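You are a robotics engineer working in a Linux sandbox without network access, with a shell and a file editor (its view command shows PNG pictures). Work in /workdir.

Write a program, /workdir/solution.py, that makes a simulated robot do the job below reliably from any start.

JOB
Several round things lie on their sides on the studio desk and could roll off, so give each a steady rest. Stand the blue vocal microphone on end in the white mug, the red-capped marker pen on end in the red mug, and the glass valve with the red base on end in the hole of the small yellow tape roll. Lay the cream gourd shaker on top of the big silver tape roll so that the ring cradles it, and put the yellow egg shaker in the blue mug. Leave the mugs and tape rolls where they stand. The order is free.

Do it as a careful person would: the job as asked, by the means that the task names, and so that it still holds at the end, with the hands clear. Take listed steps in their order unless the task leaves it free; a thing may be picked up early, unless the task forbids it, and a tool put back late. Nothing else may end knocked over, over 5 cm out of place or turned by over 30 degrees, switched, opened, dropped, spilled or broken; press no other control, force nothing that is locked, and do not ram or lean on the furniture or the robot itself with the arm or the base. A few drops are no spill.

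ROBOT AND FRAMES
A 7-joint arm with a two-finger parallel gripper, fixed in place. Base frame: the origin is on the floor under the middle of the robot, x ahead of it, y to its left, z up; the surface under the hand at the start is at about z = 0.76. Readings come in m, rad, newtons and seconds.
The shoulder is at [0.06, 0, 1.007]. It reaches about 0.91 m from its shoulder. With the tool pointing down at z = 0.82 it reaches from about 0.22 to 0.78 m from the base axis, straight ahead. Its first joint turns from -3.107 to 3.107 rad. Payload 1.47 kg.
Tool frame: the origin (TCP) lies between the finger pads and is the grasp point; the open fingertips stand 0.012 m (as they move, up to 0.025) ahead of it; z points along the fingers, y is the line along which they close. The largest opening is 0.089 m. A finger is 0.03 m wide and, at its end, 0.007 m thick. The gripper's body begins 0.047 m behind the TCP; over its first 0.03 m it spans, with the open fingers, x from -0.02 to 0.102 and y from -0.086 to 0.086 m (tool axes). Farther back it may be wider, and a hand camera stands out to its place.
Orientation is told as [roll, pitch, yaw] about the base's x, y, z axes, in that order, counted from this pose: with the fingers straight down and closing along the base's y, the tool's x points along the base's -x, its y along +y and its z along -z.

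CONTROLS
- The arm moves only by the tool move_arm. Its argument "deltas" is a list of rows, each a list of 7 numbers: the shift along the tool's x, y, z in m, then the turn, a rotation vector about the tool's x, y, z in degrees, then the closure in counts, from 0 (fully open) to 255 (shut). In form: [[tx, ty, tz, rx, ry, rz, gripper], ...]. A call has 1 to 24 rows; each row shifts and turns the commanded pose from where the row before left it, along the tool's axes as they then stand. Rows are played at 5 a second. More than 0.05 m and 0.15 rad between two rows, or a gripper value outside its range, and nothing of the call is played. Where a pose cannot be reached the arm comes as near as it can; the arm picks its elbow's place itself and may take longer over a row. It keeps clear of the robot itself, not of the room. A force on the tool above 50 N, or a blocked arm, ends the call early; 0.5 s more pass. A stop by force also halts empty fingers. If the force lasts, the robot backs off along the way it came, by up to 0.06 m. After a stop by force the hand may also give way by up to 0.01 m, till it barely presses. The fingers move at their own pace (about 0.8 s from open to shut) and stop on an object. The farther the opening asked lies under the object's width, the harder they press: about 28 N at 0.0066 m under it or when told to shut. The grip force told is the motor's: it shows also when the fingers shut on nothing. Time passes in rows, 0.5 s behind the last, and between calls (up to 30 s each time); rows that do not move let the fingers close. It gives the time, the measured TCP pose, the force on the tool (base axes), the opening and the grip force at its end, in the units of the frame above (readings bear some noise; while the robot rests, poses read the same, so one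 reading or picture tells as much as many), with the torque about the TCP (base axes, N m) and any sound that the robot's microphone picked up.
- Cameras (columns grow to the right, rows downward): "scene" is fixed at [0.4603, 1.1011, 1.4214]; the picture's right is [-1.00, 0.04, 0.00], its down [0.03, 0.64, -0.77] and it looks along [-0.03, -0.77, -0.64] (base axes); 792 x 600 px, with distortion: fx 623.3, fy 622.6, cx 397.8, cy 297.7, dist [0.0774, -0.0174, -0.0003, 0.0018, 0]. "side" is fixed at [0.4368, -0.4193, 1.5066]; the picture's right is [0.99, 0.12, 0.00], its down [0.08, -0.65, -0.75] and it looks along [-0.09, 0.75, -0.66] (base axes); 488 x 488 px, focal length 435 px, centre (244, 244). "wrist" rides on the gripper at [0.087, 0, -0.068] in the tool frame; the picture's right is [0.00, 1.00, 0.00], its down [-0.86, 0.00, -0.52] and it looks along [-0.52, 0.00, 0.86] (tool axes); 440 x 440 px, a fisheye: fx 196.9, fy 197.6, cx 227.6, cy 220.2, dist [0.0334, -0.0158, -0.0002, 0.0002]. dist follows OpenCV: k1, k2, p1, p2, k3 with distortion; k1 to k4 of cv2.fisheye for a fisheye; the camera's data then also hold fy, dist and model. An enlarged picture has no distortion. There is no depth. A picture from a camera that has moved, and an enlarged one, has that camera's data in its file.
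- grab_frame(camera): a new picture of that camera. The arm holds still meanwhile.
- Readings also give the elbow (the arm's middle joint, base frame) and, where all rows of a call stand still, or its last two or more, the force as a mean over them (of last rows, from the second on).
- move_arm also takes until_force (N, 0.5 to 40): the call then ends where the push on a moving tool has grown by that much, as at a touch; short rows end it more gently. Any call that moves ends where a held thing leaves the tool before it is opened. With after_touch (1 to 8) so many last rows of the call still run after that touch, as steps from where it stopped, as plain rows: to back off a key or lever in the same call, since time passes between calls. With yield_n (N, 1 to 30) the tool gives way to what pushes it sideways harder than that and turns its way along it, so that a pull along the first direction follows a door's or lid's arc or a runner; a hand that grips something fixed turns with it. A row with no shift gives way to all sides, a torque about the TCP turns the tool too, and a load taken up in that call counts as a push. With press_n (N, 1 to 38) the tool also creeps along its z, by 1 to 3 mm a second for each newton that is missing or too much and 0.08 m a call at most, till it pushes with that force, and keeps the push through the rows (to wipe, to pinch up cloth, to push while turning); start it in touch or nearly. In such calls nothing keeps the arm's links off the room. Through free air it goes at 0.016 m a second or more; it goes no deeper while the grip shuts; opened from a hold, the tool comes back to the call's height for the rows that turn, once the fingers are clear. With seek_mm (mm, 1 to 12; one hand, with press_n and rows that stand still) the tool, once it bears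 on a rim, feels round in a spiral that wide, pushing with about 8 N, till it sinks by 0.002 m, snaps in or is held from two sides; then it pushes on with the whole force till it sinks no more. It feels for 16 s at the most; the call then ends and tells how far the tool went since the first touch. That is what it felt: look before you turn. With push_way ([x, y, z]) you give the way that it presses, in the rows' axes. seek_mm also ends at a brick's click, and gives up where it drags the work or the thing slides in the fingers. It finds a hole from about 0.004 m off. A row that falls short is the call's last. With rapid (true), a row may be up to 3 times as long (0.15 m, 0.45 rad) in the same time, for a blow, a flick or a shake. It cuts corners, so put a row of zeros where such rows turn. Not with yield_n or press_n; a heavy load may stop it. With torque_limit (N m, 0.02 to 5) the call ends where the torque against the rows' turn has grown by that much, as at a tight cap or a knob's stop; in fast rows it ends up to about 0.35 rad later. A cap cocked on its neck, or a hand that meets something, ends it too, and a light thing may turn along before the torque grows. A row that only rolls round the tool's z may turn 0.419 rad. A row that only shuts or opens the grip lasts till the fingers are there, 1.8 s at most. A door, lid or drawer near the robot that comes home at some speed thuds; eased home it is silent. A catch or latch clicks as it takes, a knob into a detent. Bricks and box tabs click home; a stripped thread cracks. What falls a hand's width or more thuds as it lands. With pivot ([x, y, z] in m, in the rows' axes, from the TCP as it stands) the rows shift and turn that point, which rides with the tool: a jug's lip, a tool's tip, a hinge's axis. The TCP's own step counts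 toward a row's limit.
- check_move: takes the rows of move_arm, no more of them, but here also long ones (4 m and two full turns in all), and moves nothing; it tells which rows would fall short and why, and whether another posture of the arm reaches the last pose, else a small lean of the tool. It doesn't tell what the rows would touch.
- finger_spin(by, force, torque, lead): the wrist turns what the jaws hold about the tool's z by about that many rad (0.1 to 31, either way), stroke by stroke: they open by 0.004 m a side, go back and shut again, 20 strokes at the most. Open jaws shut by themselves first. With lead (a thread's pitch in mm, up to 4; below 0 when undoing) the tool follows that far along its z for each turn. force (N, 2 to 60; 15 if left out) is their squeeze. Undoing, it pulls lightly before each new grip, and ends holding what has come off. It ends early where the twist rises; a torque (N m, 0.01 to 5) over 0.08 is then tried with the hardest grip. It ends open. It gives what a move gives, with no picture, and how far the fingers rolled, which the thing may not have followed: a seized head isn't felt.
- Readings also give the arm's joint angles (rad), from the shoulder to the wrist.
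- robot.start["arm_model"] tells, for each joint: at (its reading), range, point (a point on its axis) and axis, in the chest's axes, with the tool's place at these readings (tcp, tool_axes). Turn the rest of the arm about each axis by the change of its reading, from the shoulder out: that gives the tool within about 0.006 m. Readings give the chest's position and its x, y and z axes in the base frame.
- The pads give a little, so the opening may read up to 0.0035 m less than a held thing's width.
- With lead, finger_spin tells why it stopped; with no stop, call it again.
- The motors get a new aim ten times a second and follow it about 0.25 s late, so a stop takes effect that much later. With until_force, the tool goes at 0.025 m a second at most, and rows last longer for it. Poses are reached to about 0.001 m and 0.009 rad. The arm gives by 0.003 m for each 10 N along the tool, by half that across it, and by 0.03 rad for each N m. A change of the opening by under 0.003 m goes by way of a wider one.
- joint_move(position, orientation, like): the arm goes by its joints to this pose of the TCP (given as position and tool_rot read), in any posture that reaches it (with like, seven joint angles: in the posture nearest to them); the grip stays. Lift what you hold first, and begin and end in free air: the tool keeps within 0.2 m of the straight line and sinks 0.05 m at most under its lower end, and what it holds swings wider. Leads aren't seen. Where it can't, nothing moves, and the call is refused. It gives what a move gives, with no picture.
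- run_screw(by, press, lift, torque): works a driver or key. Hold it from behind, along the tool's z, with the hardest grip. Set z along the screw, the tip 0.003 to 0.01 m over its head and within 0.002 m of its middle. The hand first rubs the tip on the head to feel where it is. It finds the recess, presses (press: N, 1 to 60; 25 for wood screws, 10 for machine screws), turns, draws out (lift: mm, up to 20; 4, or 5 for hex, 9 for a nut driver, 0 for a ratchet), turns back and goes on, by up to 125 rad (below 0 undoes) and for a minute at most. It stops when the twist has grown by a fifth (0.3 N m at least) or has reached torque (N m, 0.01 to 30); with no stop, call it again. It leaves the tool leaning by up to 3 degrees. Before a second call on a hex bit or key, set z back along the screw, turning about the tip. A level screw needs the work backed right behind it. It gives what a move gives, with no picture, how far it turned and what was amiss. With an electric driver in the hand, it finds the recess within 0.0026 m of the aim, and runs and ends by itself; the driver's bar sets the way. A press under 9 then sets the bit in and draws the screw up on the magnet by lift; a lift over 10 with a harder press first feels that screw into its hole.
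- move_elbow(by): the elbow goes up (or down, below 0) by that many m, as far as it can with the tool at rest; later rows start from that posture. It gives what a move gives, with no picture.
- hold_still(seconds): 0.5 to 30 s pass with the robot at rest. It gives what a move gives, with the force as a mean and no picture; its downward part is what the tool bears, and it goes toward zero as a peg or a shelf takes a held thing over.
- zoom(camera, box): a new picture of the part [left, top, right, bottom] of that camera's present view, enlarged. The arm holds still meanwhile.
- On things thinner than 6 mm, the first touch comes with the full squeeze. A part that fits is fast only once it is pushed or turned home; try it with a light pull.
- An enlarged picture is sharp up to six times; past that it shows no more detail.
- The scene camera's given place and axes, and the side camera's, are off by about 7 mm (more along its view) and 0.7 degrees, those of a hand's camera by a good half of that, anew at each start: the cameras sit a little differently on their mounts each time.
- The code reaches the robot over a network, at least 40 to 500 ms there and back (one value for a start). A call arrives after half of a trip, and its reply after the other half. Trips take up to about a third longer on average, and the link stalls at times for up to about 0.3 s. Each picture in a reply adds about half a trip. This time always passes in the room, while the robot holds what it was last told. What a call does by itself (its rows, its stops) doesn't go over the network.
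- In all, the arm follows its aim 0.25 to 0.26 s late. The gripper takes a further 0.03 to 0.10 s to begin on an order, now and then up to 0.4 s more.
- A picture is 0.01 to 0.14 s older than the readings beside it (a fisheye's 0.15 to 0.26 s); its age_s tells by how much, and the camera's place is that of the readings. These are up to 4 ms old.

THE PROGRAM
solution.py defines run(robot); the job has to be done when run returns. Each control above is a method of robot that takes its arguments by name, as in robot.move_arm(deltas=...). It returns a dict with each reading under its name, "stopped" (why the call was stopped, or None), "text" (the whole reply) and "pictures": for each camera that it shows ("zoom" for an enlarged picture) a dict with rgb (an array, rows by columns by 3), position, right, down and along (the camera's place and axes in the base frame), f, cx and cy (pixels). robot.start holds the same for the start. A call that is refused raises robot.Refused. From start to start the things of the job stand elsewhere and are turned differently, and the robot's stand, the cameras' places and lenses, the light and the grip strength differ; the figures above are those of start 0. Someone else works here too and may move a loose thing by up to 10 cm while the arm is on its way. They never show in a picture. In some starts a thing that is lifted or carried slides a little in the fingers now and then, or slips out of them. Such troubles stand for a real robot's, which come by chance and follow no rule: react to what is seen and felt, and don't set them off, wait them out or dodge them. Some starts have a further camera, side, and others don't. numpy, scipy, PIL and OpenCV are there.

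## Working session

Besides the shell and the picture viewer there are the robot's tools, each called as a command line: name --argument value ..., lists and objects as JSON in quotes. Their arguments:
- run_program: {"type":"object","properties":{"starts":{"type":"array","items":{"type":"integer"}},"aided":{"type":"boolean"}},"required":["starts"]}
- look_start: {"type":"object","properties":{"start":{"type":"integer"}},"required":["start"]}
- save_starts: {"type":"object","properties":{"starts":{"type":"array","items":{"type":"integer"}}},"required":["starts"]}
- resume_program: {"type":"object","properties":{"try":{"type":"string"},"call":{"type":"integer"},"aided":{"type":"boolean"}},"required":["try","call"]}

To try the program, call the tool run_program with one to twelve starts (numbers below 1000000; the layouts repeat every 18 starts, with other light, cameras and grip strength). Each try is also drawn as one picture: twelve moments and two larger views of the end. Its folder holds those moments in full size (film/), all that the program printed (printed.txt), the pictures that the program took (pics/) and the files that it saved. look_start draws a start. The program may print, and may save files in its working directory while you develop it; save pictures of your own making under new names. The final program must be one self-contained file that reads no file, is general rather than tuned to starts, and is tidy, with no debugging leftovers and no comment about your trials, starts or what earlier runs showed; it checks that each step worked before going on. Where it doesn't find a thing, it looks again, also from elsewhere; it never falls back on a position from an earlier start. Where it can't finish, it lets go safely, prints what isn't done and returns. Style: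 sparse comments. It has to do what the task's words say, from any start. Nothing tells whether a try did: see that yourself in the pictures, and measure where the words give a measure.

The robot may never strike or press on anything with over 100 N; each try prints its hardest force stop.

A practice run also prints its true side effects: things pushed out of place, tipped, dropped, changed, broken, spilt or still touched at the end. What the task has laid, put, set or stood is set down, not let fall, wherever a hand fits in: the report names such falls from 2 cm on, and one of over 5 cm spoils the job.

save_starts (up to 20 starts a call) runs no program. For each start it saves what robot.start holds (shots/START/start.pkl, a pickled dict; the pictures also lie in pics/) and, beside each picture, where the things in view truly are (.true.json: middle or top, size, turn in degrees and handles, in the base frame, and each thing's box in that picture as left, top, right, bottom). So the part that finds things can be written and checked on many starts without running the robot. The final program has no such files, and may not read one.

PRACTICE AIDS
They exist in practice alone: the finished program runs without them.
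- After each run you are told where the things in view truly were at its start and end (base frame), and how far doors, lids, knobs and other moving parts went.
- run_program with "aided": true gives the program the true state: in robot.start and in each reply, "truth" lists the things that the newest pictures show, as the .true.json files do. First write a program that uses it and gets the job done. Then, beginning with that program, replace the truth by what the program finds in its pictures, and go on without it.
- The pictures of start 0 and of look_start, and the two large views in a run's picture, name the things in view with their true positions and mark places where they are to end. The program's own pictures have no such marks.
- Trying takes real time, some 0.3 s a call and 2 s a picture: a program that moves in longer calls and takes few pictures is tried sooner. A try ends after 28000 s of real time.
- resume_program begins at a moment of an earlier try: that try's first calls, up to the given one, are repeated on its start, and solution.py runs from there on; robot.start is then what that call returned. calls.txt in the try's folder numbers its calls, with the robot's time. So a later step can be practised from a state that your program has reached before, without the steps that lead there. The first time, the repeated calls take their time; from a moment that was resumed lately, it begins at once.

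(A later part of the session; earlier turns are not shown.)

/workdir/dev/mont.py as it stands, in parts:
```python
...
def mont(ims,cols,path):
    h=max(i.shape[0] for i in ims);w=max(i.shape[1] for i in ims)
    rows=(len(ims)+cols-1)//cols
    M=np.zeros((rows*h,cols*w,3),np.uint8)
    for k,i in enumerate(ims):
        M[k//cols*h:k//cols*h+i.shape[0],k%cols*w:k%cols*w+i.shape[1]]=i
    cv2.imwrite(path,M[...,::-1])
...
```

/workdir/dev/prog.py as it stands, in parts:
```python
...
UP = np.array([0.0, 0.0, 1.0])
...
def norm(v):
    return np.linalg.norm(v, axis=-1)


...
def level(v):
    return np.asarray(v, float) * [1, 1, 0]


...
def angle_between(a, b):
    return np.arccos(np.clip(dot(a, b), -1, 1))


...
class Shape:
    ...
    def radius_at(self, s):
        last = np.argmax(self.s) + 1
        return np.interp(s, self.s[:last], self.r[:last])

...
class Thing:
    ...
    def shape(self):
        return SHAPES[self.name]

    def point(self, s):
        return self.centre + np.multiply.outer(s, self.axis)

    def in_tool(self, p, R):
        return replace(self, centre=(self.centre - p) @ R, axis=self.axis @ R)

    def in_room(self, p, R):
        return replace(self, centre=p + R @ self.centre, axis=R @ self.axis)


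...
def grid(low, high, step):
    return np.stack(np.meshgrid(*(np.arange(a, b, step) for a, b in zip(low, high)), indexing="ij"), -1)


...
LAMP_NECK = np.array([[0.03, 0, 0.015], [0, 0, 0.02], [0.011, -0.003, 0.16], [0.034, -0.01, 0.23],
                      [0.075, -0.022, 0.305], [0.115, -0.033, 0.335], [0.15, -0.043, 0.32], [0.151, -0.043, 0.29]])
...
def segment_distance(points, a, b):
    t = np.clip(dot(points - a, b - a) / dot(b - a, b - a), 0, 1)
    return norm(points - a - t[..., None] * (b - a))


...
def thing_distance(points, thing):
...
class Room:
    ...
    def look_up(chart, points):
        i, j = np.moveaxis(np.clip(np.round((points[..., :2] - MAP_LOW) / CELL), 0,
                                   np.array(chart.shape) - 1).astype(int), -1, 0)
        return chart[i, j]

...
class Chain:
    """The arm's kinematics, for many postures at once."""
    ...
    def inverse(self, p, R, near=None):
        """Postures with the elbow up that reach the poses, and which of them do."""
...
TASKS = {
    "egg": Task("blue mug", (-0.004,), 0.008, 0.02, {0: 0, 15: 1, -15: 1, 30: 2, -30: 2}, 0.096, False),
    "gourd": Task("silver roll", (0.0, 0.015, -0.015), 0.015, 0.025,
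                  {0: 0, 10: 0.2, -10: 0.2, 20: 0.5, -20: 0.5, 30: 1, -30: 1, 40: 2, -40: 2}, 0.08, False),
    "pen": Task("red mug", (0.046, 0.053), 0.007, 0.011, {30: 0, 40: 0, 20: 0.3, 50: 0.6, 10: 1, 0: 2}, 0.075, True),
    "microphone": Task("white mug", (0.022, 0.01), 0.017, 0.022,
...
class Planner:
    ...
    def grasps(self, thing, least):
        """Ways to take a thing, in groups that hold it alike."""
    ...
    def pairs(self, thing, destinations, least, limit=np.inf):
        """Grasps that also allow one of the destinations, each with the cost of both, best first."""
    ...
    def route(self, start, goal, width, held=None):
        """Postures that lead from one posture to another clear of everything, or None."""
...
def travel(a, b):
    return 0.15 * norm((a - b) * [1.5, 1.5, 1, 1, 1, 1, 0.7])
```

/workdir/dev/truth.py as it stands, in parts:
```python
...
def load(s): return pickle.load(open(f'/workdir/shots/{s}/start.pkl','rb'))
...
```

```bash
cd /workdir; cat src/f_plan.py; cat dev/truth.py dev/mont.py dev/t_lamp.py dev/build.sh
```

```text
# ---------------------------------------------------------------- planning

@dataclass
class Task:
    target: str
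    grips: tuple      # places along the thing to take it by, best first
    depth: float      # how far the fingers reach past its axis
    contact: float    # the least length of contact with a pad
    pitches: dict     # leans of the hand toward the thing's top, in degrees, with their costs
    floor: float      # the height of its middle when it rests in the target
    stands: bool


TASKS = {
    "egg": Task("blue mug", (-0.004,), 0.008, 0.02, {0: 0, 15: 1, -15: 1, 30: 2, -30: 2}, 0.096, False),
    "gourd": Task("silver roll", (0.0, 0.015, -0.015), 0.015, 0.025,
                  {0: 0, 10: 0.2, -10: 0.2, 20: 0.5, -20: 0.5, 30: 1, -30: 1, 40: 2, -40: 2}, 0.08, False),
    "pen": Task("red mug", (0.046, 0.053), 0.007, 0.011, {30: 0, 40: 0, 20: 0.3, 50: 0.6, 10: 1, 0: 2}, 0.075, True),
    "microphone": Task("white mug", (0.022, 0.01), 0.017, 0.022,
                       {30: 0, 20: 0.1, 40: 0.2, 10: 0.5, 0: 1, -10: 2, -20: 3, -30: 4}, 0.113, True),
    "valve": Task("yellow roll", (0.018, 0.008), 0.0135, 0.02,
                  {40: 0, 30: 0.3, 50: 0.4, 20: 1, 10: 2, 0: 3}, 0.048, True),
}
STANDOFF = 0.07


@dataclass
class Move:
    """A tool pose that is reached from `outer` and left toward `away` in straight lines."""
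    cost: float
    p: np.ndarray
    R: np.ndarray
    outer: np.ndarray
    away: np.ndarray
    q: np.ndarray       # the posture at `outer`
    width: float        # the opening of the empty fingers


def combinations(*choices):
    return [a.ravel() for a in np.meshgrid(*choices, indexing="ij")]


def carrying(held, axes, towards):
    """Tool axes that give the held thing these axes, with the hand on the side opposite to `towards`."""
    return tool_axes(axes, towards) @ tool_axes(held.axis, UP).T


class Planner:
    def __init__(self, chain, room):
        self.chain, self.room = chain, room
        self.random = np.random.default_rng(0)

    def clearance(self, q, width, held=None, skip=(), low=False):
        """The least gap around arm, hand and held thing. With `low` the latter two may come down to the desk."""
        soft = finger_balls(width) if held is None else np.vstack([finger_balls(width), thing_balls(held)])
        centres, radii = self.chain.balls(q, np.vstack([HAND_BALLS, soft]))
        height = centres[..., 2] - DESK
        if low:
            height[:, -len(soft):] = 1
        return (np.minimum(self.room.distance(centres, skip), height) - radii).min(1)

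    def moves(self, cost, p, R, outer, legs, skip, least):
        """Keeps the poses that can be reached and left. `legs` lists (shift, opening, held thing) from each pose."""
        q, ok = self.chain.inverse(p, R)
        index = np.flatnonzero(ok)
        q, gap, ends = q[index], np.ones(len(index)), []
        cost = cost[index] + self.chain.strain(q)
        for shift, width, held in legs:
            if not len(index):
                return []
            end, ok = self.chain.inverse(p[index] + shift[index], R[index], q)
            for t in (0, 0.12, 0.3, 0.6, 1):
                gap = np.minimum(gap, self.clearance(q + t * (end - q), width, held, skip, low=True))
            cost = cost + 0.5 * self.chain.strain(end) + 2 * ramp(np.abs(end - q).max(1), 0.6, 1.2)
            ok &= gap > least
            index, q, gap, cost, ends = index[ok], q[ok], gap[ok], cost[ok], [e[ok] for e in ends + [end]]
        cost = cost + 3 * ramp(gap, 0.012, -0.004) + 0.5 * ramp(gap, 0.03, 0.012)
        return [Move(cost[k], p[i], R[i], p[i] + outer[i], p[i] + legs[-1][0][i], ends[0][k], legs[-1][1])
                for k, i in enumerate(index)]

    def grasps(self, thing, least):
        """Ways to take a thing, in groups that hold it alike."""
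        task, shape, u = TASKS[thing.name], thing.shape, thing.axis
        upright = u[2] > 0.6
        rolls = np.arange(0, 360, 20) if upright else np.array([0, 8, -8, 16, -16, 24, -24, 32, -32])
        roll, spare = combinations(np.radians(rolls), [0.024, 0.012])
        above = turn(roll[:, None] * u) @ tool_axes(u, UP + [1e-6, 0, 0])[:, 0]
        x = np.linspace(-PAD_HALF, PAD_HALF, 31)
        groups = []
        for k, pitch, flip in zip(*combinations(range(len(task.grips)), list(task.pitches), [1, -1])):
            sin, cos = np.sin(np.radians(pitch)), np.cos(np.radians(pitch))
            R = tool_axes(-cos * above - sin * u, flip * (cos * u - sin * above))
            grip, width = thing.point(task.grips[k]), 2 * shape.radius_at(task.grips[k])
            opening = np.minimum(width + spare, WIDEST)
            dip = np.maximum(*(np.abs(R[:, 2, 1]) * (w / 2 + 0.007) + fingertip(w) - fingertip(width)
                               for w in (width, opening)))
            room_below = (grip[2] - DESK - 0.002 - dip) / np.maximum(above[:, 2], 0.3)
            depth = np.minimum(task.depth + (0 if task.stands else PAD_HALF * abs(sin)), room_below)
            behind = (depth[:, None] + sin * x - PAD_HALF * abs(sin)) / cos
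            touch = (behind > 0.0015) & (behind < PAD_LENGTH)
            count = np.maximum(touch.sum(1), 1)
            contact = (count - 1) * 0.001 / cos
            p = (grip - (flip * dot(touch, x) / count)[:, None] * R[:, :, 0]
                 - (fingertip(width) - dot(touch, behind) / count)[:, None] * R[:, :, 2])
            held = thing.in_tool(p[0], R[0])
            if (thing_distance(HAND_BALLS[:, :3], held) - HAND_BALLS[:, 3]).min() < 0.003:
                continue
            cost = (task.pitches[pitch] + 0.5 * k + 0.7 * (spare < 0.02) + 2 * (1 - depth / depth.max())
                    + (0 if upright else 2 * np.abs(roll)))
            group = []
            for w in np.unique(opening):
                use = (opening == w) & (contact >= task.contact) & (depth > 0.5 * task.depth)
                back = -STANDOFF * R[use, :, 2]
                lift = np.where(upright, 0.05 * UP, 0.05 * UP + 0.25 * level(back))
                if use.any():
                    legs = [(back, w, None), (lift, width, None)]
                    group += [replace(move, width=w) for move in
                              self.moves(cost[use], p[use], R[use], back, legs, [thing.name], least)]
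            if group:
                groups.append(sorted(group, key=lambda move: move.cost))
        return sorted(groups, key=lambda group: group[0].cost)

    def placings(self, held, width, least):
        """Ways to bring a held thing to rest in its target."""
        task, shape = TASKS[held.name], held.shape
        target = self.room.things[task.target]
        yaws = np.radians(np.arange(0, 360, 12))
        if task.stands:
            yaw, lean = combinations(yaws, np.radians([0, 8, 16] if "mug" in task.target else [0]))
            axes = unit(UP + np.tan(lean)[:, None] * heading(yaw))
            R = carrying(held, axes, heading(yaw))
            centres = target.centre + task.floor * UP + (task.floor - 0.052) * level(axes)
            cost = 8 * lean
            rise = (target.shape.top + 0.02 - task.floor - rest_foot(held)) * axes
        elif held.name == "gourd":
            yaw, roll = combinations(yaws, np.radians([0, 15, -15, 30, -30]))
            R = turn(roll[:, None] * heading(yaw)) @ carrying(held, heading(yaw), -UP)
            centres, cost = target.centre + task.floor * UP, 2 * np.abs(roll)
            rise = np.tile(0.035 * UP, (len(R), 1))
        else:
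            yaw, lean = combinations(yaws, np.radians([0, 5, -5, 10, -10, 14, -14, 18, -18, 22, -22, 26, -26,
                                                       30, -30, 35, -35]))
            R = tool_axes(np.tan(lean)[:, None] * heading(yaw) - UP, heading(yaw))
            centres, cost = target.centre + (task.floor + 0.012 * np.abs(lean))[:, None] * UP, 5 * np.abs(lean)
            rise = np.tile(0.05 * UP, (len(R), 1))
        p = centres - R @ held.centre
        opening = min(WIDEST, 2 * shape.radius + 0.02)
        skip = [held.name] + ([task.target] if held.name == "egg" else [])
        away = rise if held.name == "egg" else -STANDOFF * R[:, :, 2]
        return self.moves(cost, p, R, rise, [(rise, width, None), (away, opening, None)], skip, least)

    def layings(self, held, width, least):
        """Ways to lay a held thing on a free part of the desk, with its top toward the robot."""
        xy = grid(MAP_LOW, MAP_HIGH, 0.03).reshape(-1, 2)
        xy = xy[np.abs(norm(xy - [0.06, 0]) - 0.54) < 0.13]
        k, swing = combinations(range(len(xy)), np.radians([0, 30, -30, 55, -55]))
        centres, axes = held.shape.lying(xy[k], np.arctan2(-xy[k, 1], 0.06 - xy[k, 0]) + swing)
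        points = centres[:, None] + np.linspace(held.shape.foot, held.shape.top, 7)[:, None] * axes[:, None]
        gap = np.minimum(self.room.distance(points, [held.name]),
                         self.room.look_up(self.room.inland, points) - 0.03).min(1) - held.shape.radius
        cost = np.abs(swing) + 3 * ramp(gap, 0.05, 0.01) + 5 * ramp(norm(xy[k] - [0.06, 0]), 0.55, 0.75)
        use = np.argsort(np.where(gap > 0.01, cost, np.inf))[:min(200, np.sum(gap > 0.01))]
        if not len(use):
            return []
        R = carrying(held, axes[use], -UP)
        rise = np.tile(0.05 * UP, (len(use), 1))
        legs = [(rise, width, None), (-STANDOFF * R[:, :, 2], min(WIDEST, width + 0.02), None)]
        return self.moves(cost[use], centres[use] - R @ held.centre, R, rise, legs, [held.name], least)

    def pairs(self, thing, destinations, least, limit=np.inf):
        """Grasps that also allow one of the destinations, each with the cost of both, best first."""
        found = []
        for group in self.grasps(thing, least):
            if group[0].cost > min([limit] + [cost for cost, _ in found]):
                break
            held = thing.in_tool(group[0].p, group[0].R)
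            width = 2 * thing.shape.radius_at(-held.centre @ held.axis)
            ends = destinations(held, width, least)
            if ends:
                found += [(grasp.cost + min(end.cost + travel(grasp.q, end.q) for end in ends), grasp)
                          for grasp in group[:3]]
        return sorted((pair for pair in found if pair[0] < limit), key=lambda pair: pair[0])

    def route(self, start, goal, width, held=None):
        """Postures that lead from one posture to another clear of everything, or None."""
        skip = [held.name] if held else []
        ends = np.array([start, goal])
        end_gaps = self.clearance(ends, width, held, skip)

        def passable(a, b):
            q = np.linspace(a, b, int(np.abs(b - a).max() / 0.03) + 3)
            tcp = self.chain.forward(q)[0]
            need = np.minimum(0.025, (end_gaps - 0.004 + 0.05 * norm(q[:, None] - ends)).min(1))
            return (np.all(self.clearance(q, width, held, skip) > need)
                    and segment_distance(tcp, tcp[0], tcp[-1] + 1e-6).max() < 0.12
                    and tcp[:, 2].min() > min(tcp[0, 2], tcp[-1, 2]) - 0.03)

        if passable(start, goal):
            return [goal]
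        for scatter in (0.04, 0.1, 0.18):
            between = start + self.random.choice(np.linspace(0, 1, 5), 90)[:, None] * (goal - start)
            p, R = self.chain.forward(between)[:2]
            p += self.random.normal(0, scatter, p.shape) * [1, 1, 0]
            p[:, 2] += self.random.uniform(0, 0.05 + 1.6 * scatter, len(p))
            q, ok = self.chain.inverse(p, R, between)
            nodes = np.vstack([ends, q[ok & (self.clearance(q, width, held, skip) > 0.03)]])
            tcp = self.chain.forward(nodes)[0]
            lengths = travel(nodes[:, None], nodes) + norm(tcp[:, None] - tcp) + 0.05
            checked = set()
            for _ in range(250):
                reach, before = dijkstra(lengths, indices=1, return_predecessors=True)
                if np.isinf(reach[0]):
                    break
                path = [0]
                while path[-1] != 1:
                    path.append(before[path[-1]])
                for a, b in zip(path, path[1:]):
                    if (a, b) not in checked and not passable(nodes[a], nodes[b]):
                        lengths[a, b] = lengths[b, a] = np.inf
                        break
                    checked.add((a, b))
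                else:
                    return list(nodes[path[1:]])
        return None


def rest_foot(thing):
    """How far its lowest point lies along the axis; the valve's pins stand out from its outline."""
    return -0.048 if thing.name == "valve" else thing.shape.foot


def travel(a, b):
    return 0.15 * norm((a - b) * [1.5, 1.5, 1, 1, 1, 1, 0.7])


import json,pickle,numpy as np
def load(s): return pickle.load(open(f'/workdir/shots/{s}/start.pkl','rb'))
def dirv(deg): return np.array([np.cos(np.radians(deg)),np.sin(np.radians(deg)),0])
def convert(things,mugs=None):
    """name -> (centre, axis, handle yaw)"""
    out={}; M=[]
    for t in things:
        n=t['name']
        if 'yaw' not in t: continue
        c=np.array(t['centre'],float); y=t['yaw']
        if n=='mug': M.append((np.r_[(c-0.019*dirv(y))[:2],0.76],np.array([0,0,1.]),y))
        elif n=='duct tape': out['silver roll']=(np.r_[c[:2],.76],np.array([0,0,1.]),y)
        elif n=='insulating tape': out['yellow roll']=(np.r_[c[:2],.76],np.array([0,0,1.]),y)
        elif n=='gourd shaker': out['gourd']=(c,dirv(y),y)
        elif n=='egg shaker': out['egg']=(c,dirv(y-90),y)
        elif n=='marker pen': out['pen']=(c,dirv(y),y)
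        elif n=='vocal microphone': out['microphone']=(c,dirv(y-90),y)
        elif n=='amplifier valve': out['valve']=(c,dirv(y-90),y)
    if len(M)==3:
        d=lambda m,o: np.linalg.norm(m[0]-o[0])
        if 'silver roll' in out:
            blue=max(M,key=lambda m:d(m,out['silver roll'])); rest=[m for m in M if m is not blue]
            red=min(rest,key=lambda m:np.hypot(m[0][0]-.06,m[0][1])); white=[m for m in rest if m is not red][0]
            out['blue mug'],out['red mug'],out['white mug']=blue,red,white
    return out
def truth(s):
    T={}
    import os
    for c in ('scene','side','wrist'):
        f=f'/workdir/shots/{s}/pics/000_{c}.true.json'
        if os.path.exists(f):
            for t in json.load(open(f))['things']: T[(t['name'],tuple(t['centre']))]=t
    return convert(T.values())
import sys,pickle,numpy as np,cv2
def load(s): return pickle.load(open(f'/workdir/shots/{s}/start.pkl','rb'))
def mont(ims,cols,path):
    h=max(i.shape[0] for i in ims);w=max(i.shape[1] for i in ims)
    rows=(len(ims)+cols-1)//cols
    M=np.zeros((rows*h,cols*w,3),np.uint8)
    for k,i in enumerate(ims):
        M[k//cols*h:k//cols*h+i.shape[0],k%cols*w:k%cols*w+i.shape[1]]=i
    cv2.imwrite(path,M[...,::-1])
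if __name__=='__main__':
    for g in range(3):
        mont([load(s)['pictures']['scene']['rgb'] for s in range(g*6,g*6+6)],2,f'/workdir/v/scene{g}.png')
    mont([load(s)['pictures']['wrist']['rgb'] for s in range(0,12)],4,f'/workdir/v/wrist.png')
    mont([load(s)['pictures']['side']['rgb'] for s in range(0,12)],4,f'/workdir/v/side.png')
import sys,time; sys.path.insert(0,'/workdir/dev')
from prog import *; from truth import *; from mont import mont
cal=pickle.load(open('dev/cal.pkl','rb'))
def room_of(s,calibrated=True,cams=('scene','side','wrist')):
    st=load(s); T=truth(s); room=Room()
    p=np.array(st['position'])
    P=[Picture(st['pictures'][c],cal[s].get(c,np.zeros(6))*calibrated,lambda e,x,n:hand_hides(p,TOOL_DOWN,WIDEST,e,x)) for c in cams]
    wood=wood_map(P); room.lamp=find_lamp(wood)
    for n,(c,u,y) in T.items():
        c,u=SHAPES[n].lying(c[:2],np.array(np.arctan2(u[1],u[0]))); room.things[n]=Thing(n,c,u)
        if 'mug' in n: room.handles[n]=dirv(y)
    room.map_clutter(wood)
    return st,room,wood,P
if __name__=='__main__':
    ims=[];R=[]
    for s in range(18):
        t=time.time(); st,room,wood,P=room_of(s); R.append(room)
        l2=room_of(s,False,('scene','wrist'))[1].lamp
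        f=lambda l:None if l is None else (np.round(l[0][:2],3).tolist(),round(np.degrees(np.arctan2(l[1][1,0],l[1][0,0]))))
        print(s,f(room.lamp),f(l2),[round(np.degrees(angle_between(find_handle(room.things[m],P),room.handles[m]))) for m in room.handles],round(time.time()-t,1))
        im=np.repeat(((wood+1)*127).astype(np.uint8)[...,None],3,2); im[room.clutter<0]=(255,0,0); im[(room.inland>0)&(room.inland<.008)]=(0,255,0); ims.append(im[60:,60:400])
    pickle.dump(R,open('dev/rooms.pkl','wb'))
    mont(ims[:12],4,'v/a.png')
cd /workdir/src; cat $(ls *.py | sort) > /workdir/dev/prog.py
```

View /workdir/start0/pics/000_scene.png

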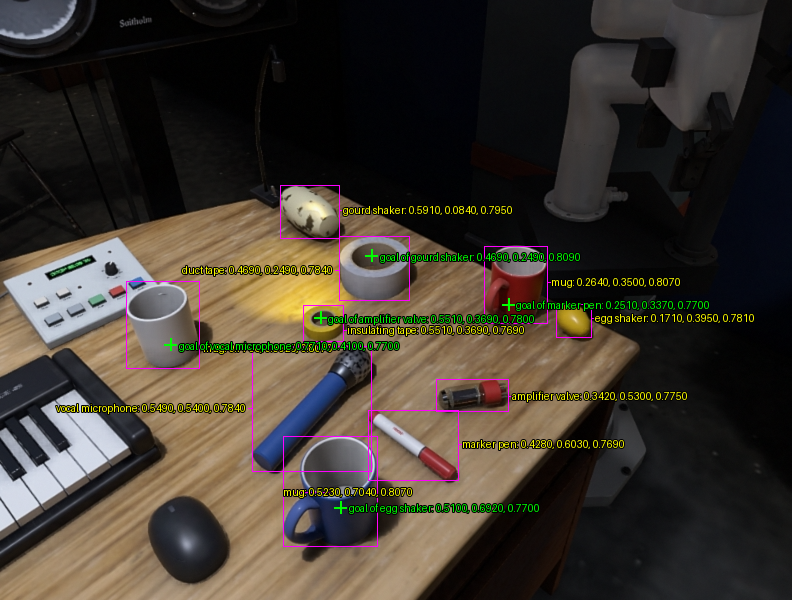

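```bash
cd /workdir; cat dev/base.py | head -120; cat solution.py | head -60; python3 -c "
import json
for t in json.load(open('shots/0/pics/000_scene.true.json'))['things']: print(t)"
```

```text
import numpy as np, cv2, pickle, json
from scipy.spatial.transform import Rotation as Rot
R0=np.diag([-1.,1,-1]); UP=np.array([0,0,1.])
def unit(v): v=np.asarray(v,float); return v/np.linalg.norm(v,axis=-1,keepdims=True)
def rv(v): return Rot.from_rotvec(v).as_matrix()
def rot_of(r): return Rot.from_euler('xyz',r['tool_rot']).as_matrix()@R0
def rpy(R): return Rot.from_matrix(R@R0).as_euler('xyz')
class Cam:
    def __init__(s,p):
        s.rgb=p.get('rgb'); s.pos=np.array(p['position'],float)
        s.R=Rot.from_matrix(np.array([p['right'],p['down'],p['along']])).as_matrix()
        s.f=p['f']; s.fy=p.get('fy',s.f); s.cx=p['cx']; s.cy=p['cy']; s.dist=p.get('dist'); s.model=p.get('model')
    def project(s,P):
        c=(np.asarray(P)-s.pos)@s.R.T
        if s.model=='fisheye':
            r=np.hypot(c[...,0],c[...,1])+1e-12; t=np.arctan2(r,c[...,2]); k=s.dist; t2=t*t
            g=t*(1+t2*(k[0]+t2*(k[1]+t2*(k[2]+t2*k[3]))))/r; x=c[...,0]*g; y=c[...,1]*g
        else:
            z=np.maximum(c[...,2],1e-6); x=c[...,0]/z; y=c[...,1]/z
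            if s.model=='radial':
                k1,k2,p1,p2,k3=s.dist; r2=np.minimum(x*x+y*y,2); g=1+r2*(k1+r2*(k2+r2*k3))
                x,y=x*g+2*p1*x*y+p2*(r2+2*x*x), y*g+p1*(r2+2*y*y)+2*p2*x*y
        return np.stack([s.f*x+s.cx,s.fy*y+s.cy],-1)
    def ray(s,uv):
        uv=np.asarray(uv,float); x=(uv[...,0]-s.cx)/s.f; y=(uv[...,1]-s.cy)/s.fy
        K=np.eye(3)
        if s.model=='fisheye':
            o=cv2.fisheye.undistortPoints(np.stack([x,y],-1).reshape(-1,1,2),K,np.array(s.dist)).reshape(uv.shape); x,y=o[...,0],o[...,1]
        elif s.model=='radial':
            o=cv2.undistortPoints(np.stack([x,y],-1).reshape(-1,1,2),K,np.array(s.dist)).reshape(uv.shape); x,y=o[...,0],o[...,1]
        return unit(np.stack([x,y,np.ones_like(x)],-1)@s.R)
    def onplane(s,uv,z):
        d=s.ray(uv); return s.pos+d*((z-s.pos[2])/d[...,2])[...,None]
    def rectify(s,o,a,b,ra,rb,step):
        A,B=np.meshgrid(np.arange(ra[0],ra[1],step),np.arange(rb[0],rb[1],step))
        uv=s.project(np.asarray(o)+A[...,None]*a+B[...,None]*b).astype(np.float32)
        return cv2.remap(s.rgb,uv[...,0],uv[...,1],cv2.INTER_LINEAR)
def loadcam(path):
    p=json.load(open(path[:-4]+'.json')); p['rgb']=cv2.imread(path)[...,::-1].copy(); return Cam(p)
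class Arm:
    def __init__(s,robot):
        s.robot=robot; s.grip=0; s.note(robot.start); s.cams={c:Cam(p) for c,p in robot.start['pictures'].items()} 
    def note(s,r):
        s.r=r
        if 'position' in r: s.p=np.array(r['position']); s.R=rot_of(r); s.q=np.array(r['joint angles'])
        return r
    def rows(s,path,step=0.04,turn=0.13):
        p,R=s.p,s.R; rows=[]
        for p1,R1 in path:
            p1=np.asarray(p1,float)
            w=Rot.from_matrix(R.T@R1).as_rotvec(); n=int(max(1,np.ceil(np.linalg.norm(p1-p)/step),np.ceil(np.linalg.norm(w)/turn)))
            d=(p1-p)/n
            for i in range(n):
                rows.append([*(R.T@d),*np.degrees(w/n),s.grip]); R=R@rv(w/n)
            p=p1
        return [[float(x) for x in r] for r in rows]
    def go(s,p,R=None,step=0.04,turn=0.13,**kw): return s.follow([(p,s.R if R is None else R)],step,turn,**kw)
    def follow(s,path,step=0.04,turn=0.13,**kw):
        rows=s.rows(path,step,turn)
        for i in range(0,len(rows),24):
            r=s.note(s.robot.move_arm(deltas=rows[i:i+24],**kw))
            if r['stopped']: print('STOP',r['stopped']); break
        return r
    def fingers(s,c):
        s.grip=c; return s.note(s.robot.move_arm(deltas=[[0,0,0,0,0,0,c]]))
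    def mount(s):
        c=Cam(s.robot.start['pictures']['wrist']); R=rot_of(s.robot.start); p=np.array(s.robot.start['position'])
        return R.T@(c.pos-p), c.R@R
    def wristcam(s):
        t,M=s.mount(); c=Cam(s.robot.start['pictures']['wrist']); c.pos=s.p+s.R@t; c.R=M@s.R.T; return c
    def zoom(s,cam,P,rad):
        c=s.wristcam() if cam=='wrist' else s.cams[cam]
        u=c.project(P); h=c.f*rad/np.linalg.norm(P-c.pos)
        return Cam(s.robot.zoom(camera=cam,box=[float(u[0]-h),float(u[1]-h),float(u[0]+h),float(u[1]+h)])['pictures']['zoom'])
def frame(z,x):
    z=unit(z); x=unit(x-np.dot(x,z)*z); return np.stack([x,np.cross(z,x),z],1)
def skew(a): return np.array([[0,-a[2],a[1]],[a[2],0,-a[0]],[-a[1],a[0],0]])
class Chain:
    def __init__(s,start):
        m=start['arm_model']; s.at=np.array(m['at']); s.lo,s.hi=np.array(m['range']).T
        o=np.array(start['chest position']); s.pt=np.array(m['point'])+o; s.ax=unit(m['axis']); s.tcp=np.array(m['tcp'])+o
        s.T=Rot.from_matrix(np.array(m['tool_axes']).T).as_matrix(); s.K=np.array([skew(a) for a in s.ax]); s.K2=s.K@s.K
    def fk(s,q):
        d=q-s.at; n=len(q); R=np.broadcast_to(np.eye(3),(n,3,3)); t=np.zeros((n,3)); P=np.empty((n,7,3)); A=np.empty((n,7,3))
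        for i in range(7):
            P[:,i]=R@s.pt[i]+t; A[:,i]=R@s.ax[i]
            R=R@(np.eye(3)+np.sin(d[:,i])[:,None,None]*s.K[i]+(1-np.cos(d[:,i]))[:,None,None]*s.K2[i])
            t=P[:,i]-R@s.pt[i]
        return R@s.tcp+t,R@s.T,P,A
    def ik(s,q,p,R,iters=30,bias=0.1):
        q=q.copy()
        for k in range(iters+1):
            p1,R1,P,A=s.fk(q)
            e=np.concatenate([p-p1,0.3*Rot.from_matrix(R@R1.transpose(0,2,1)).as_rotvec()],1)
            if k==iters: break
            J=np.concatenate([np.cross(A,p1[:,None]-P),0.3*A],2).transpose(0,2,1)
            z=np.zeros_like(q); z[:,2]=-bias*q[:,2]
            dq=z+(J.transpose(0,2,1)@np.linalg.solve(J@J.transpose(0,2,1)+2e-4*np.eye(6),e[...,None]-J@z[...,None]))[...,0]
            dq/=np.maximum(1,np.abs(dq).max(1,keepdims=True)/0.4)
            q=np.clip(q+dq,s.lo+0.05,s.hi-0.05)
        return q,np.linalg.norm(e,axis=1)
    def solve(s,p,R):
        az=np.arctan2(p[1],p[0]-.06); q=np.array([[az,0,0,1.6,j5,1.4,j7] for j7 in(-2.4,-.8,.8,2.4) for j5 in (0,-1,1)])
        q,e=s.ik(q,np.tile(p,(len(q),1)),np.tile(R,(len(q),1,1)),60)
        i=np.argmin(e*1000+np.abs(q[:,4])*.2); return q[i],e[i]
import sys; sys.path.insert(0,'/workdir/dev')
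from base import *
def run(robot):
    a=Arm(robot); ch=Chain(robot.start); T=robot.start['truth']
    def jm(p,R):
        q,e=ch.solve(np.array(p),R); print('ik',np.round(q,2),e)
        a.note(robot.joint_move(position=[float(x) for x in p],orientation=rpy(R).tolist(),like=q.tolist()))
    def fine(p,R):
        a.go(p,R); a.go(p,R)
    egg=[t for t in T if t['name']=='egg shaker'][0]
    mug=max([t for t in T if t['name']=='mug'],key=lambda t:t['centre'][1])
    c=np.array(egg['centre']); y=np.radians(egg['yaw']+90); u=np.array([np.cos(y),np.sin(y),0])
    R=frame(-UP,u); p=c+u*0.004+UP*(0.021-0.007)
    jm(p+UP*0.15,R); a.fingers(60); fine(p,R); print(a.fingers(255)['grip_width'])
    a.go(p+UP*0.12); r=a.note(robot.hold_still(seconds=1)); print(r['grip_width'],r['mean force'],[t for t in r['truth'] if t['name']=='egg shaker'])
    y=np.radians(mug['yaw']); m=np.array(mug['centre'])-0.019*np.array([np.cos(y),np.sin(y),0]); m[2]=0.855
    rad=unit([m[0]-.06,m[1],0]); t=np.radians(17); R=frame(-UP*np.cos(t)+rad*np.sin(t),rad)
    p=m-0.016*R[:,2]
    fine(p+UP*0.05,R); print(a.p-p,a.q)
    r=a.go(p-UP*0.04,R,step=0.004,until_force=2.0); print(r['stopped'],a.p-p,r['force'])
    a.zoom('scene',m,0.1)
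    w=r['grip_width']; r=a.fingers(int((0.0887-w-0.004)/0.00035)); print(r['grip_width'],r['text'])
    a.zoom('scene',m,0.1)
    a.go(a.p+UP*0.1); robot.hold_still(seconds=2)
{'name': 'gourd shaker', 'centre': [0.591, 0.084, 0.795], 'size': [0.136, 0.07, 0.07], 'yaw': 128.0, 'tilt': 0, 'foot_top_z': [0.76, 0.83], 'box': [280, 185, 339, 238]}
{'name': 'duct tape', 'centre': [0.469, 0.249, 0.784], 'size': [0.115, 0.115, 0.048], 'yaw': 99.0, 'tilt': 0, 'foot_top_z': [0.76, 0.808], 'box': [339, 236, 409, 300]}
{'name': 'egg shaker', 'centre': [0.171, 0.395, 0.781], 'size': [0.045, 0.055, 0.043], 'yaw': -160.0, 'tilt': 0, 'foot_top_z': [0.76, 0.803], 'box': [556, 304, 591, 337]}
{'name': 'mug', 'centre': [0.523, 0.704, 0.807], 'size': [0.116, 0.078, 0.095], 'yaw': 45.0, 'tilt': 0, 'foot_top_z': [0.76, 0.855], 'handles': [[0.561, 0.742, 0.815]], 'box': [283, 436, 377, 546]}
{'name': 'marker pen', 'centre': [0.428, 0.603, 0.769], 'size': [0.135, 0.02, 0.018], 'yaw': 135.0, 'tilt': 0, 'foot_top_z': [0.76, 0.778], 'box': [368, 410, 458, 480]}
{'name': 'mug', 'centre': [0.264, 0.35, 0.807], 'size': [0.116, 0.078, 0.095], 'yaw': 45.0, 'tilt': 0, 'foot_top_z': [0.76, 0.855], 'handles': [[0.301, 0.388, 0.815]], 'box': [484, 246, 547, 323]}
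{'name': 'vocal microphone', 'centre': [0.549, 0.54, 0.784], 'size': [0.048, 0.211, 0.048], 'yaw': -35.0, 'tilt': 0, 'foot_top_z': [0.759, 0.808], 'box': [252, 346, 371, 471]}
{'name': 'mug', 'centre': [0.773, 0.392, 0.807], 'size': [0.116, 0.078, 0.095], 'yaw': -83.0, 'tilt': 0, 'foot_top_z': [0.76, 0.855], 'handles': [[0.779, 0.339, 0.815]], 'box': [126, 281, 199, 368]}
{'name': 'amplifier valve', 'centre': [0.342, 0.53, 0.775], 'size': [0.032, 0.095, 0.03], 'yaw': 99.0, 'tilt': 0, 'foot_top_z': [0.76, 0.791], 'box': [436, 379, 508, 411]}
{'name': 'insulating tape', 'centre': [0.551, 0.369, 0.769], 'size': [0.062, 0.062, 0.019], 'yaw': -34.0, 'tilt': 0, 'foot_top_z': [0.76, 0.779], 'box': [303, 305, 343, 341]}
```

```bash
cd /workdir; export OPENBLAS_NUM_THREADS=1; sh dev/build.sh; cat > dev/t_plan.py <<'E'
import sys,time; sys.path.insert(0,'/workdir/dev')
from prog import *; from truth import *
import copy
rooms=pickle.load(open('dev/rooms.pkl','rb'))
starts=[int(a) for a in sys.argv[1:]] or range(18)
def desc(m,thing):
    h=thing.in_tool(m.p,m.R)
    return f"tilt{np.degrees(angle_between(m.R[:,2],-UP)):.0f} pitch{np.degrees(np.arcsin(-h.axis[2])):.0f} s{-h.centre@h.axis*1000:.0f} w{m.width*1000:.0f}"
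for s in starts:
    st=load(s); room=rooms[s]; ch=Chain(st); pl=Planner(ch,room)
    for n in TASKS:
        t=time.time(); th=room.things[n]
        pr=pl.pairs(th,pl.placings,0.002); kind='direct'
        if not pr:
            pr=pl.pairs(th,pl.layings,0.002); kind='LAY'
        if not pr: print(s,n,'NONE',len(pl.grasps(th,0.002)),round(time.time()-t,1)); continue
        c,g=pr[0]; held=th.in_tool(g.p,g.R); w=2*th.shape.radius_at(-held.centre@held.axis)
        ends=(pl.placings if kind=='direct' else pl.layings)(held,w,0.002); e=min(ends,key=lambda e:e.cost+travel(g.q,e.q))
        t1=time.time()
        qa=ch.inverse(g.away[None],g.R[None],g.q[None])[0][0]
        r=pl.route(qa,e.q,w,held)
        print(s,n,kind,f'cost {c:.1f} g{g.cost:.1f} e{e.cost:.1f}',desc(g,th),f'| place tilt{np.degrees(angle_between(e.R[:,2],-UP)):.0f}',np.round(e.q,1).tolist(),'route',None if r is None else len(r),f't {t1-t:.1f} {time.time()-t1:.1f}')
        if kind=='direct':
            room.things[n]=held.in_room(e.p,e.R)
E
python3 dev/t_plan.py 0 1 2 3 4 5
```

```text
0 egg direct cost 6.2 g3.2 e2.7 tilt34 pitch30 s-0 w68 | place tilt30 [1.0, 1.0, 0.0, 0.9, 0.0, 0.7, -0.1] route 2 t 2.0 0.3
0 gourd direct cost 4.5 g3.6 e0.8 tilt43 pitch40 s16 w89 | place tilt40 [0.8, 0.5, -0.0, 1.7, -0.5, 1.5, 2.5] route 2 t 6.1 0.1
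0 pen direct cost 3.4 g2.6 e0.4 tilt13 pitch10 s50 w42 | place tilt80 [1.5, 0.6, -0.0, 1.6, -0.7, 2.2, -0.6] route 2 t 3.2 1.0
0 microphone direct cost 0.5 g0.1 e0.2 tilt17 pitch20 s26 w56 | place tilt70 [0.7, 0.9, -0.0, 1.1, -1.4, 0.8, -1.4] route 2 t 4.1 0.7
0 valve direct cost 1.3 g1.0 e0.0 tilt20 pitch20 s23 w55 | place tilt70 [1.1, 0.9, -0.0, 1.3, -1.1, 1.6, 2.3] route 2 t 4.1 0.4
1 egg direct cost 4.7 g2.9 e1.6 tilt28 pitch-15 s-6 w68 | place tilt18 [0.9, 0.9, -0.0, 1.0, -0.0, 1.0, 0.1] route 2 t 4.2 0.2
1 gourd direct cost 4.8 g3.8 e0.8 tilt43 pitch40 s16 w89 | place tilt40 [0.3, 0.5, -0.0, 1.7, -0.4, 1.5, -0.6] route 2 t 5.3 0.1
1 pen direct cost 1.2 g0.5 e0.4 tilt30 pitch30 s55 w42 | place tilt60 [0.8, 0.4, -0.0, 1.5, -0.3, 2.2, -0.3] route 2 t 4.9 0.5
1 microphone direct cost 0.5 g0.0 e0.1 tilt27 pitch30 s29 w56 | place tilt60 [0.7, 0.8, -0.0, 1.1, -1.1, 1.2, 1.7] route 2 t 6.5 1.0
1 valve direct cost 0.7 g0.3 e0.1 tilt30 pitch30 s23 w55 | place tilt60 [0.8, 0.7, -0.0, 1.5, -1.0, 1.4, 2.3] route 2 t 3.1 0.1
2 egg direct cost 4.4 g1.6 e2.7 tilt15 pitch-15 s-8 w68 | place tilt30 [0.2, 0.9, -0.0, 0.9, -0.0, 0.7, 0.0] route 2 t 2.7 0.1
2 gourd LAY cost 11.4 g7.9 e3.2 tilt37 pitch20 s19 w89 | place tilt20 [-0.4, 0.5, -0.0, 1.8, -0.4, 0.8, 1.4] route None t 13.6 0.4
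2 pen direct cost 1.2 g0.5 e0.4 tilt30 pitch30 s55 w42 | place tilt60 [0.4, 0.5, -0.0, 1.5, -0.5, 2.1, -0.5] route 2 t 6.0 1.0
2 microphone direct cost 0.5 g0.1 e0.2 tilt17 pitch20 s26 w56 | place tilt70 [-0.1, 0.8, -0.0, 1.2, -1.4, 1.1, -1.3] route 2 t 4.5 0.5
2 valve direct cost 1.2 g0.8 e0.1 tilt40 pitch40 s23 w55 | place tilt50 [0.2, 0.7, -0.0, 1.5, -0.8, 1.4, 2.2] route 2 t 3.1 0.5
3 egg NONE 0 3.5
3 gourd direct cost 6.7 g4.7 e1.8 tilt41 pitch-40 s-15 w89 | place tilt40 [0.3, 0.4, -0.0, 1.8, -0.2, 1.6, -0.2] route None t 6.4 0.4
3 pen NONE 0 4.6
3 microphone direct cost 0.5 g0.1 e0.2 tilt17 pitch20 s26 w56 | place tilt70 [0.7, 0.7, -0.0, 1.3, -1.3, 1.3, 2.0] route 2 t 5.2 0.7
3 valve direct cost 0.6 g0.3 e0.1 tilt30 pitch30 s23 w55 | place tilt60 [0.9, 0.8, -0.0, 1.5, -0.9, 1.5, 2.3] route 2 t 3.3 0.2
4 egg NONE 0 2.9
4 gourd NONE 0 16.1
4 pen NONE 0 5.4
4 microphone NONE 0 10.8
4 valve NONE 0 7.2
5 egg NONE 0 3.7
5 gourd direct cost 2.9 g2.0 e0.8 tilt34 pitch-30 s-1 w89 | place tilt30 [-0.5, 0.4, -0.0, 1.8, -0.5, 1.2, 2.3] route 2 t 9.2 0.1
5 pen NONE 0 6.0
5 microphone direct cost 2.0 g1.2 e0.3 tilt11 pitch10 s24 w56 | place tilt80 [-0.2, 0.9, -0.1, 1.2, -1.6, 1.0, -1.1] route 2 t 5.7 1.2
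5 valve direct cost 1.4 g0.9 e0.1 tilt50 pitch50 s24 w55 | place tilt40 [-0.2, 0.7, -0.0, 1.3, -0.7, 1.3, -1.0] route 1 t 3.1 0.0
```

```bash
cd /workdir; export OPENBLAS_NUM_THREADS=1; cat > dev/v_room.py <<'E'
import sys,time; sys.path.insert(0,'/workdir/dev')
from prog import *; from truth import *; from mont import mont
def draw(room,z=0.775,lo=(-0.1,-0.55),hi=(1.0,1.0),step=0.003):
    xy=grid(lo,hi,step); P=np.concatenate([xy,np.full(xy.shape[:2]+(1,),z)],-1)
    im=np.full(xy.shape[:2]+(3,),60,np.uint8)
    if room.inland is not None:
        im[room.look_up(room.inland,P)>0]=(190,150,90)
        im[room.look_up(room.clutter,P)<0]=(0,0,0)
    if room.lamp is not None:
        loc=(P-room.lamp[0])@room.lamp[1]
        for a,b in zip(LAMP_NECK,LAMP_NECK[1:]): im[segment_distance(level(loc),level(a),level(b)+1e-6)<0.01]=(255,0,255)
        im[(loc@[0.93,-0.37,0]+0.13)<0]=(90,0,90)
    col={'red mug':(255,0,0),'blue mug':(0,0,255),'white mug':(255,255,255),'silver roll':(170,170,170),'yellow roll':(255,255,0),'microphone':(60,120,255),'gourd':(255,255,190),'egg':(255,230,0),'pen':(255,120,120),'valve':(130,0,0)}
    for n,t in room.things.items():
        Q=P.copy(); Q[...,2]=t.centre[2]+(0.01 if t.shape.hollow else 0)
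        im[thing_distance(Q,t)<0.001]=col[n]
        if not t.shape.hollow: im[norm(level(P-t.point(t.shape.top-0.008)))<0.006]=(0,255,0)
        if n in room.handles: im[norm(level(P-t.centre-0.06*room.handles[n]))<0.012]=col[n]
    im[norm(level(P)-[0.06,0,0])<0.06]=(0,200,200)
    return im[::-1,::-1]
if __name__=='__main__':
    rooms=pickle.load(open('dev/rooms.pkl','rb'))
    ims=[]
    for a in sys.argv[1:]:
        im=draw(rooms[int(a)]).copy(); cv2.putText(im,a,(5,20),0,0.7,(255,255,255),2); ims.append(im)
    mont(ims,3,'v/a.png')
E
python3 dev/v_room.py 0 1 2 3 4 5 6 7 8
```

```text
(no output)
```

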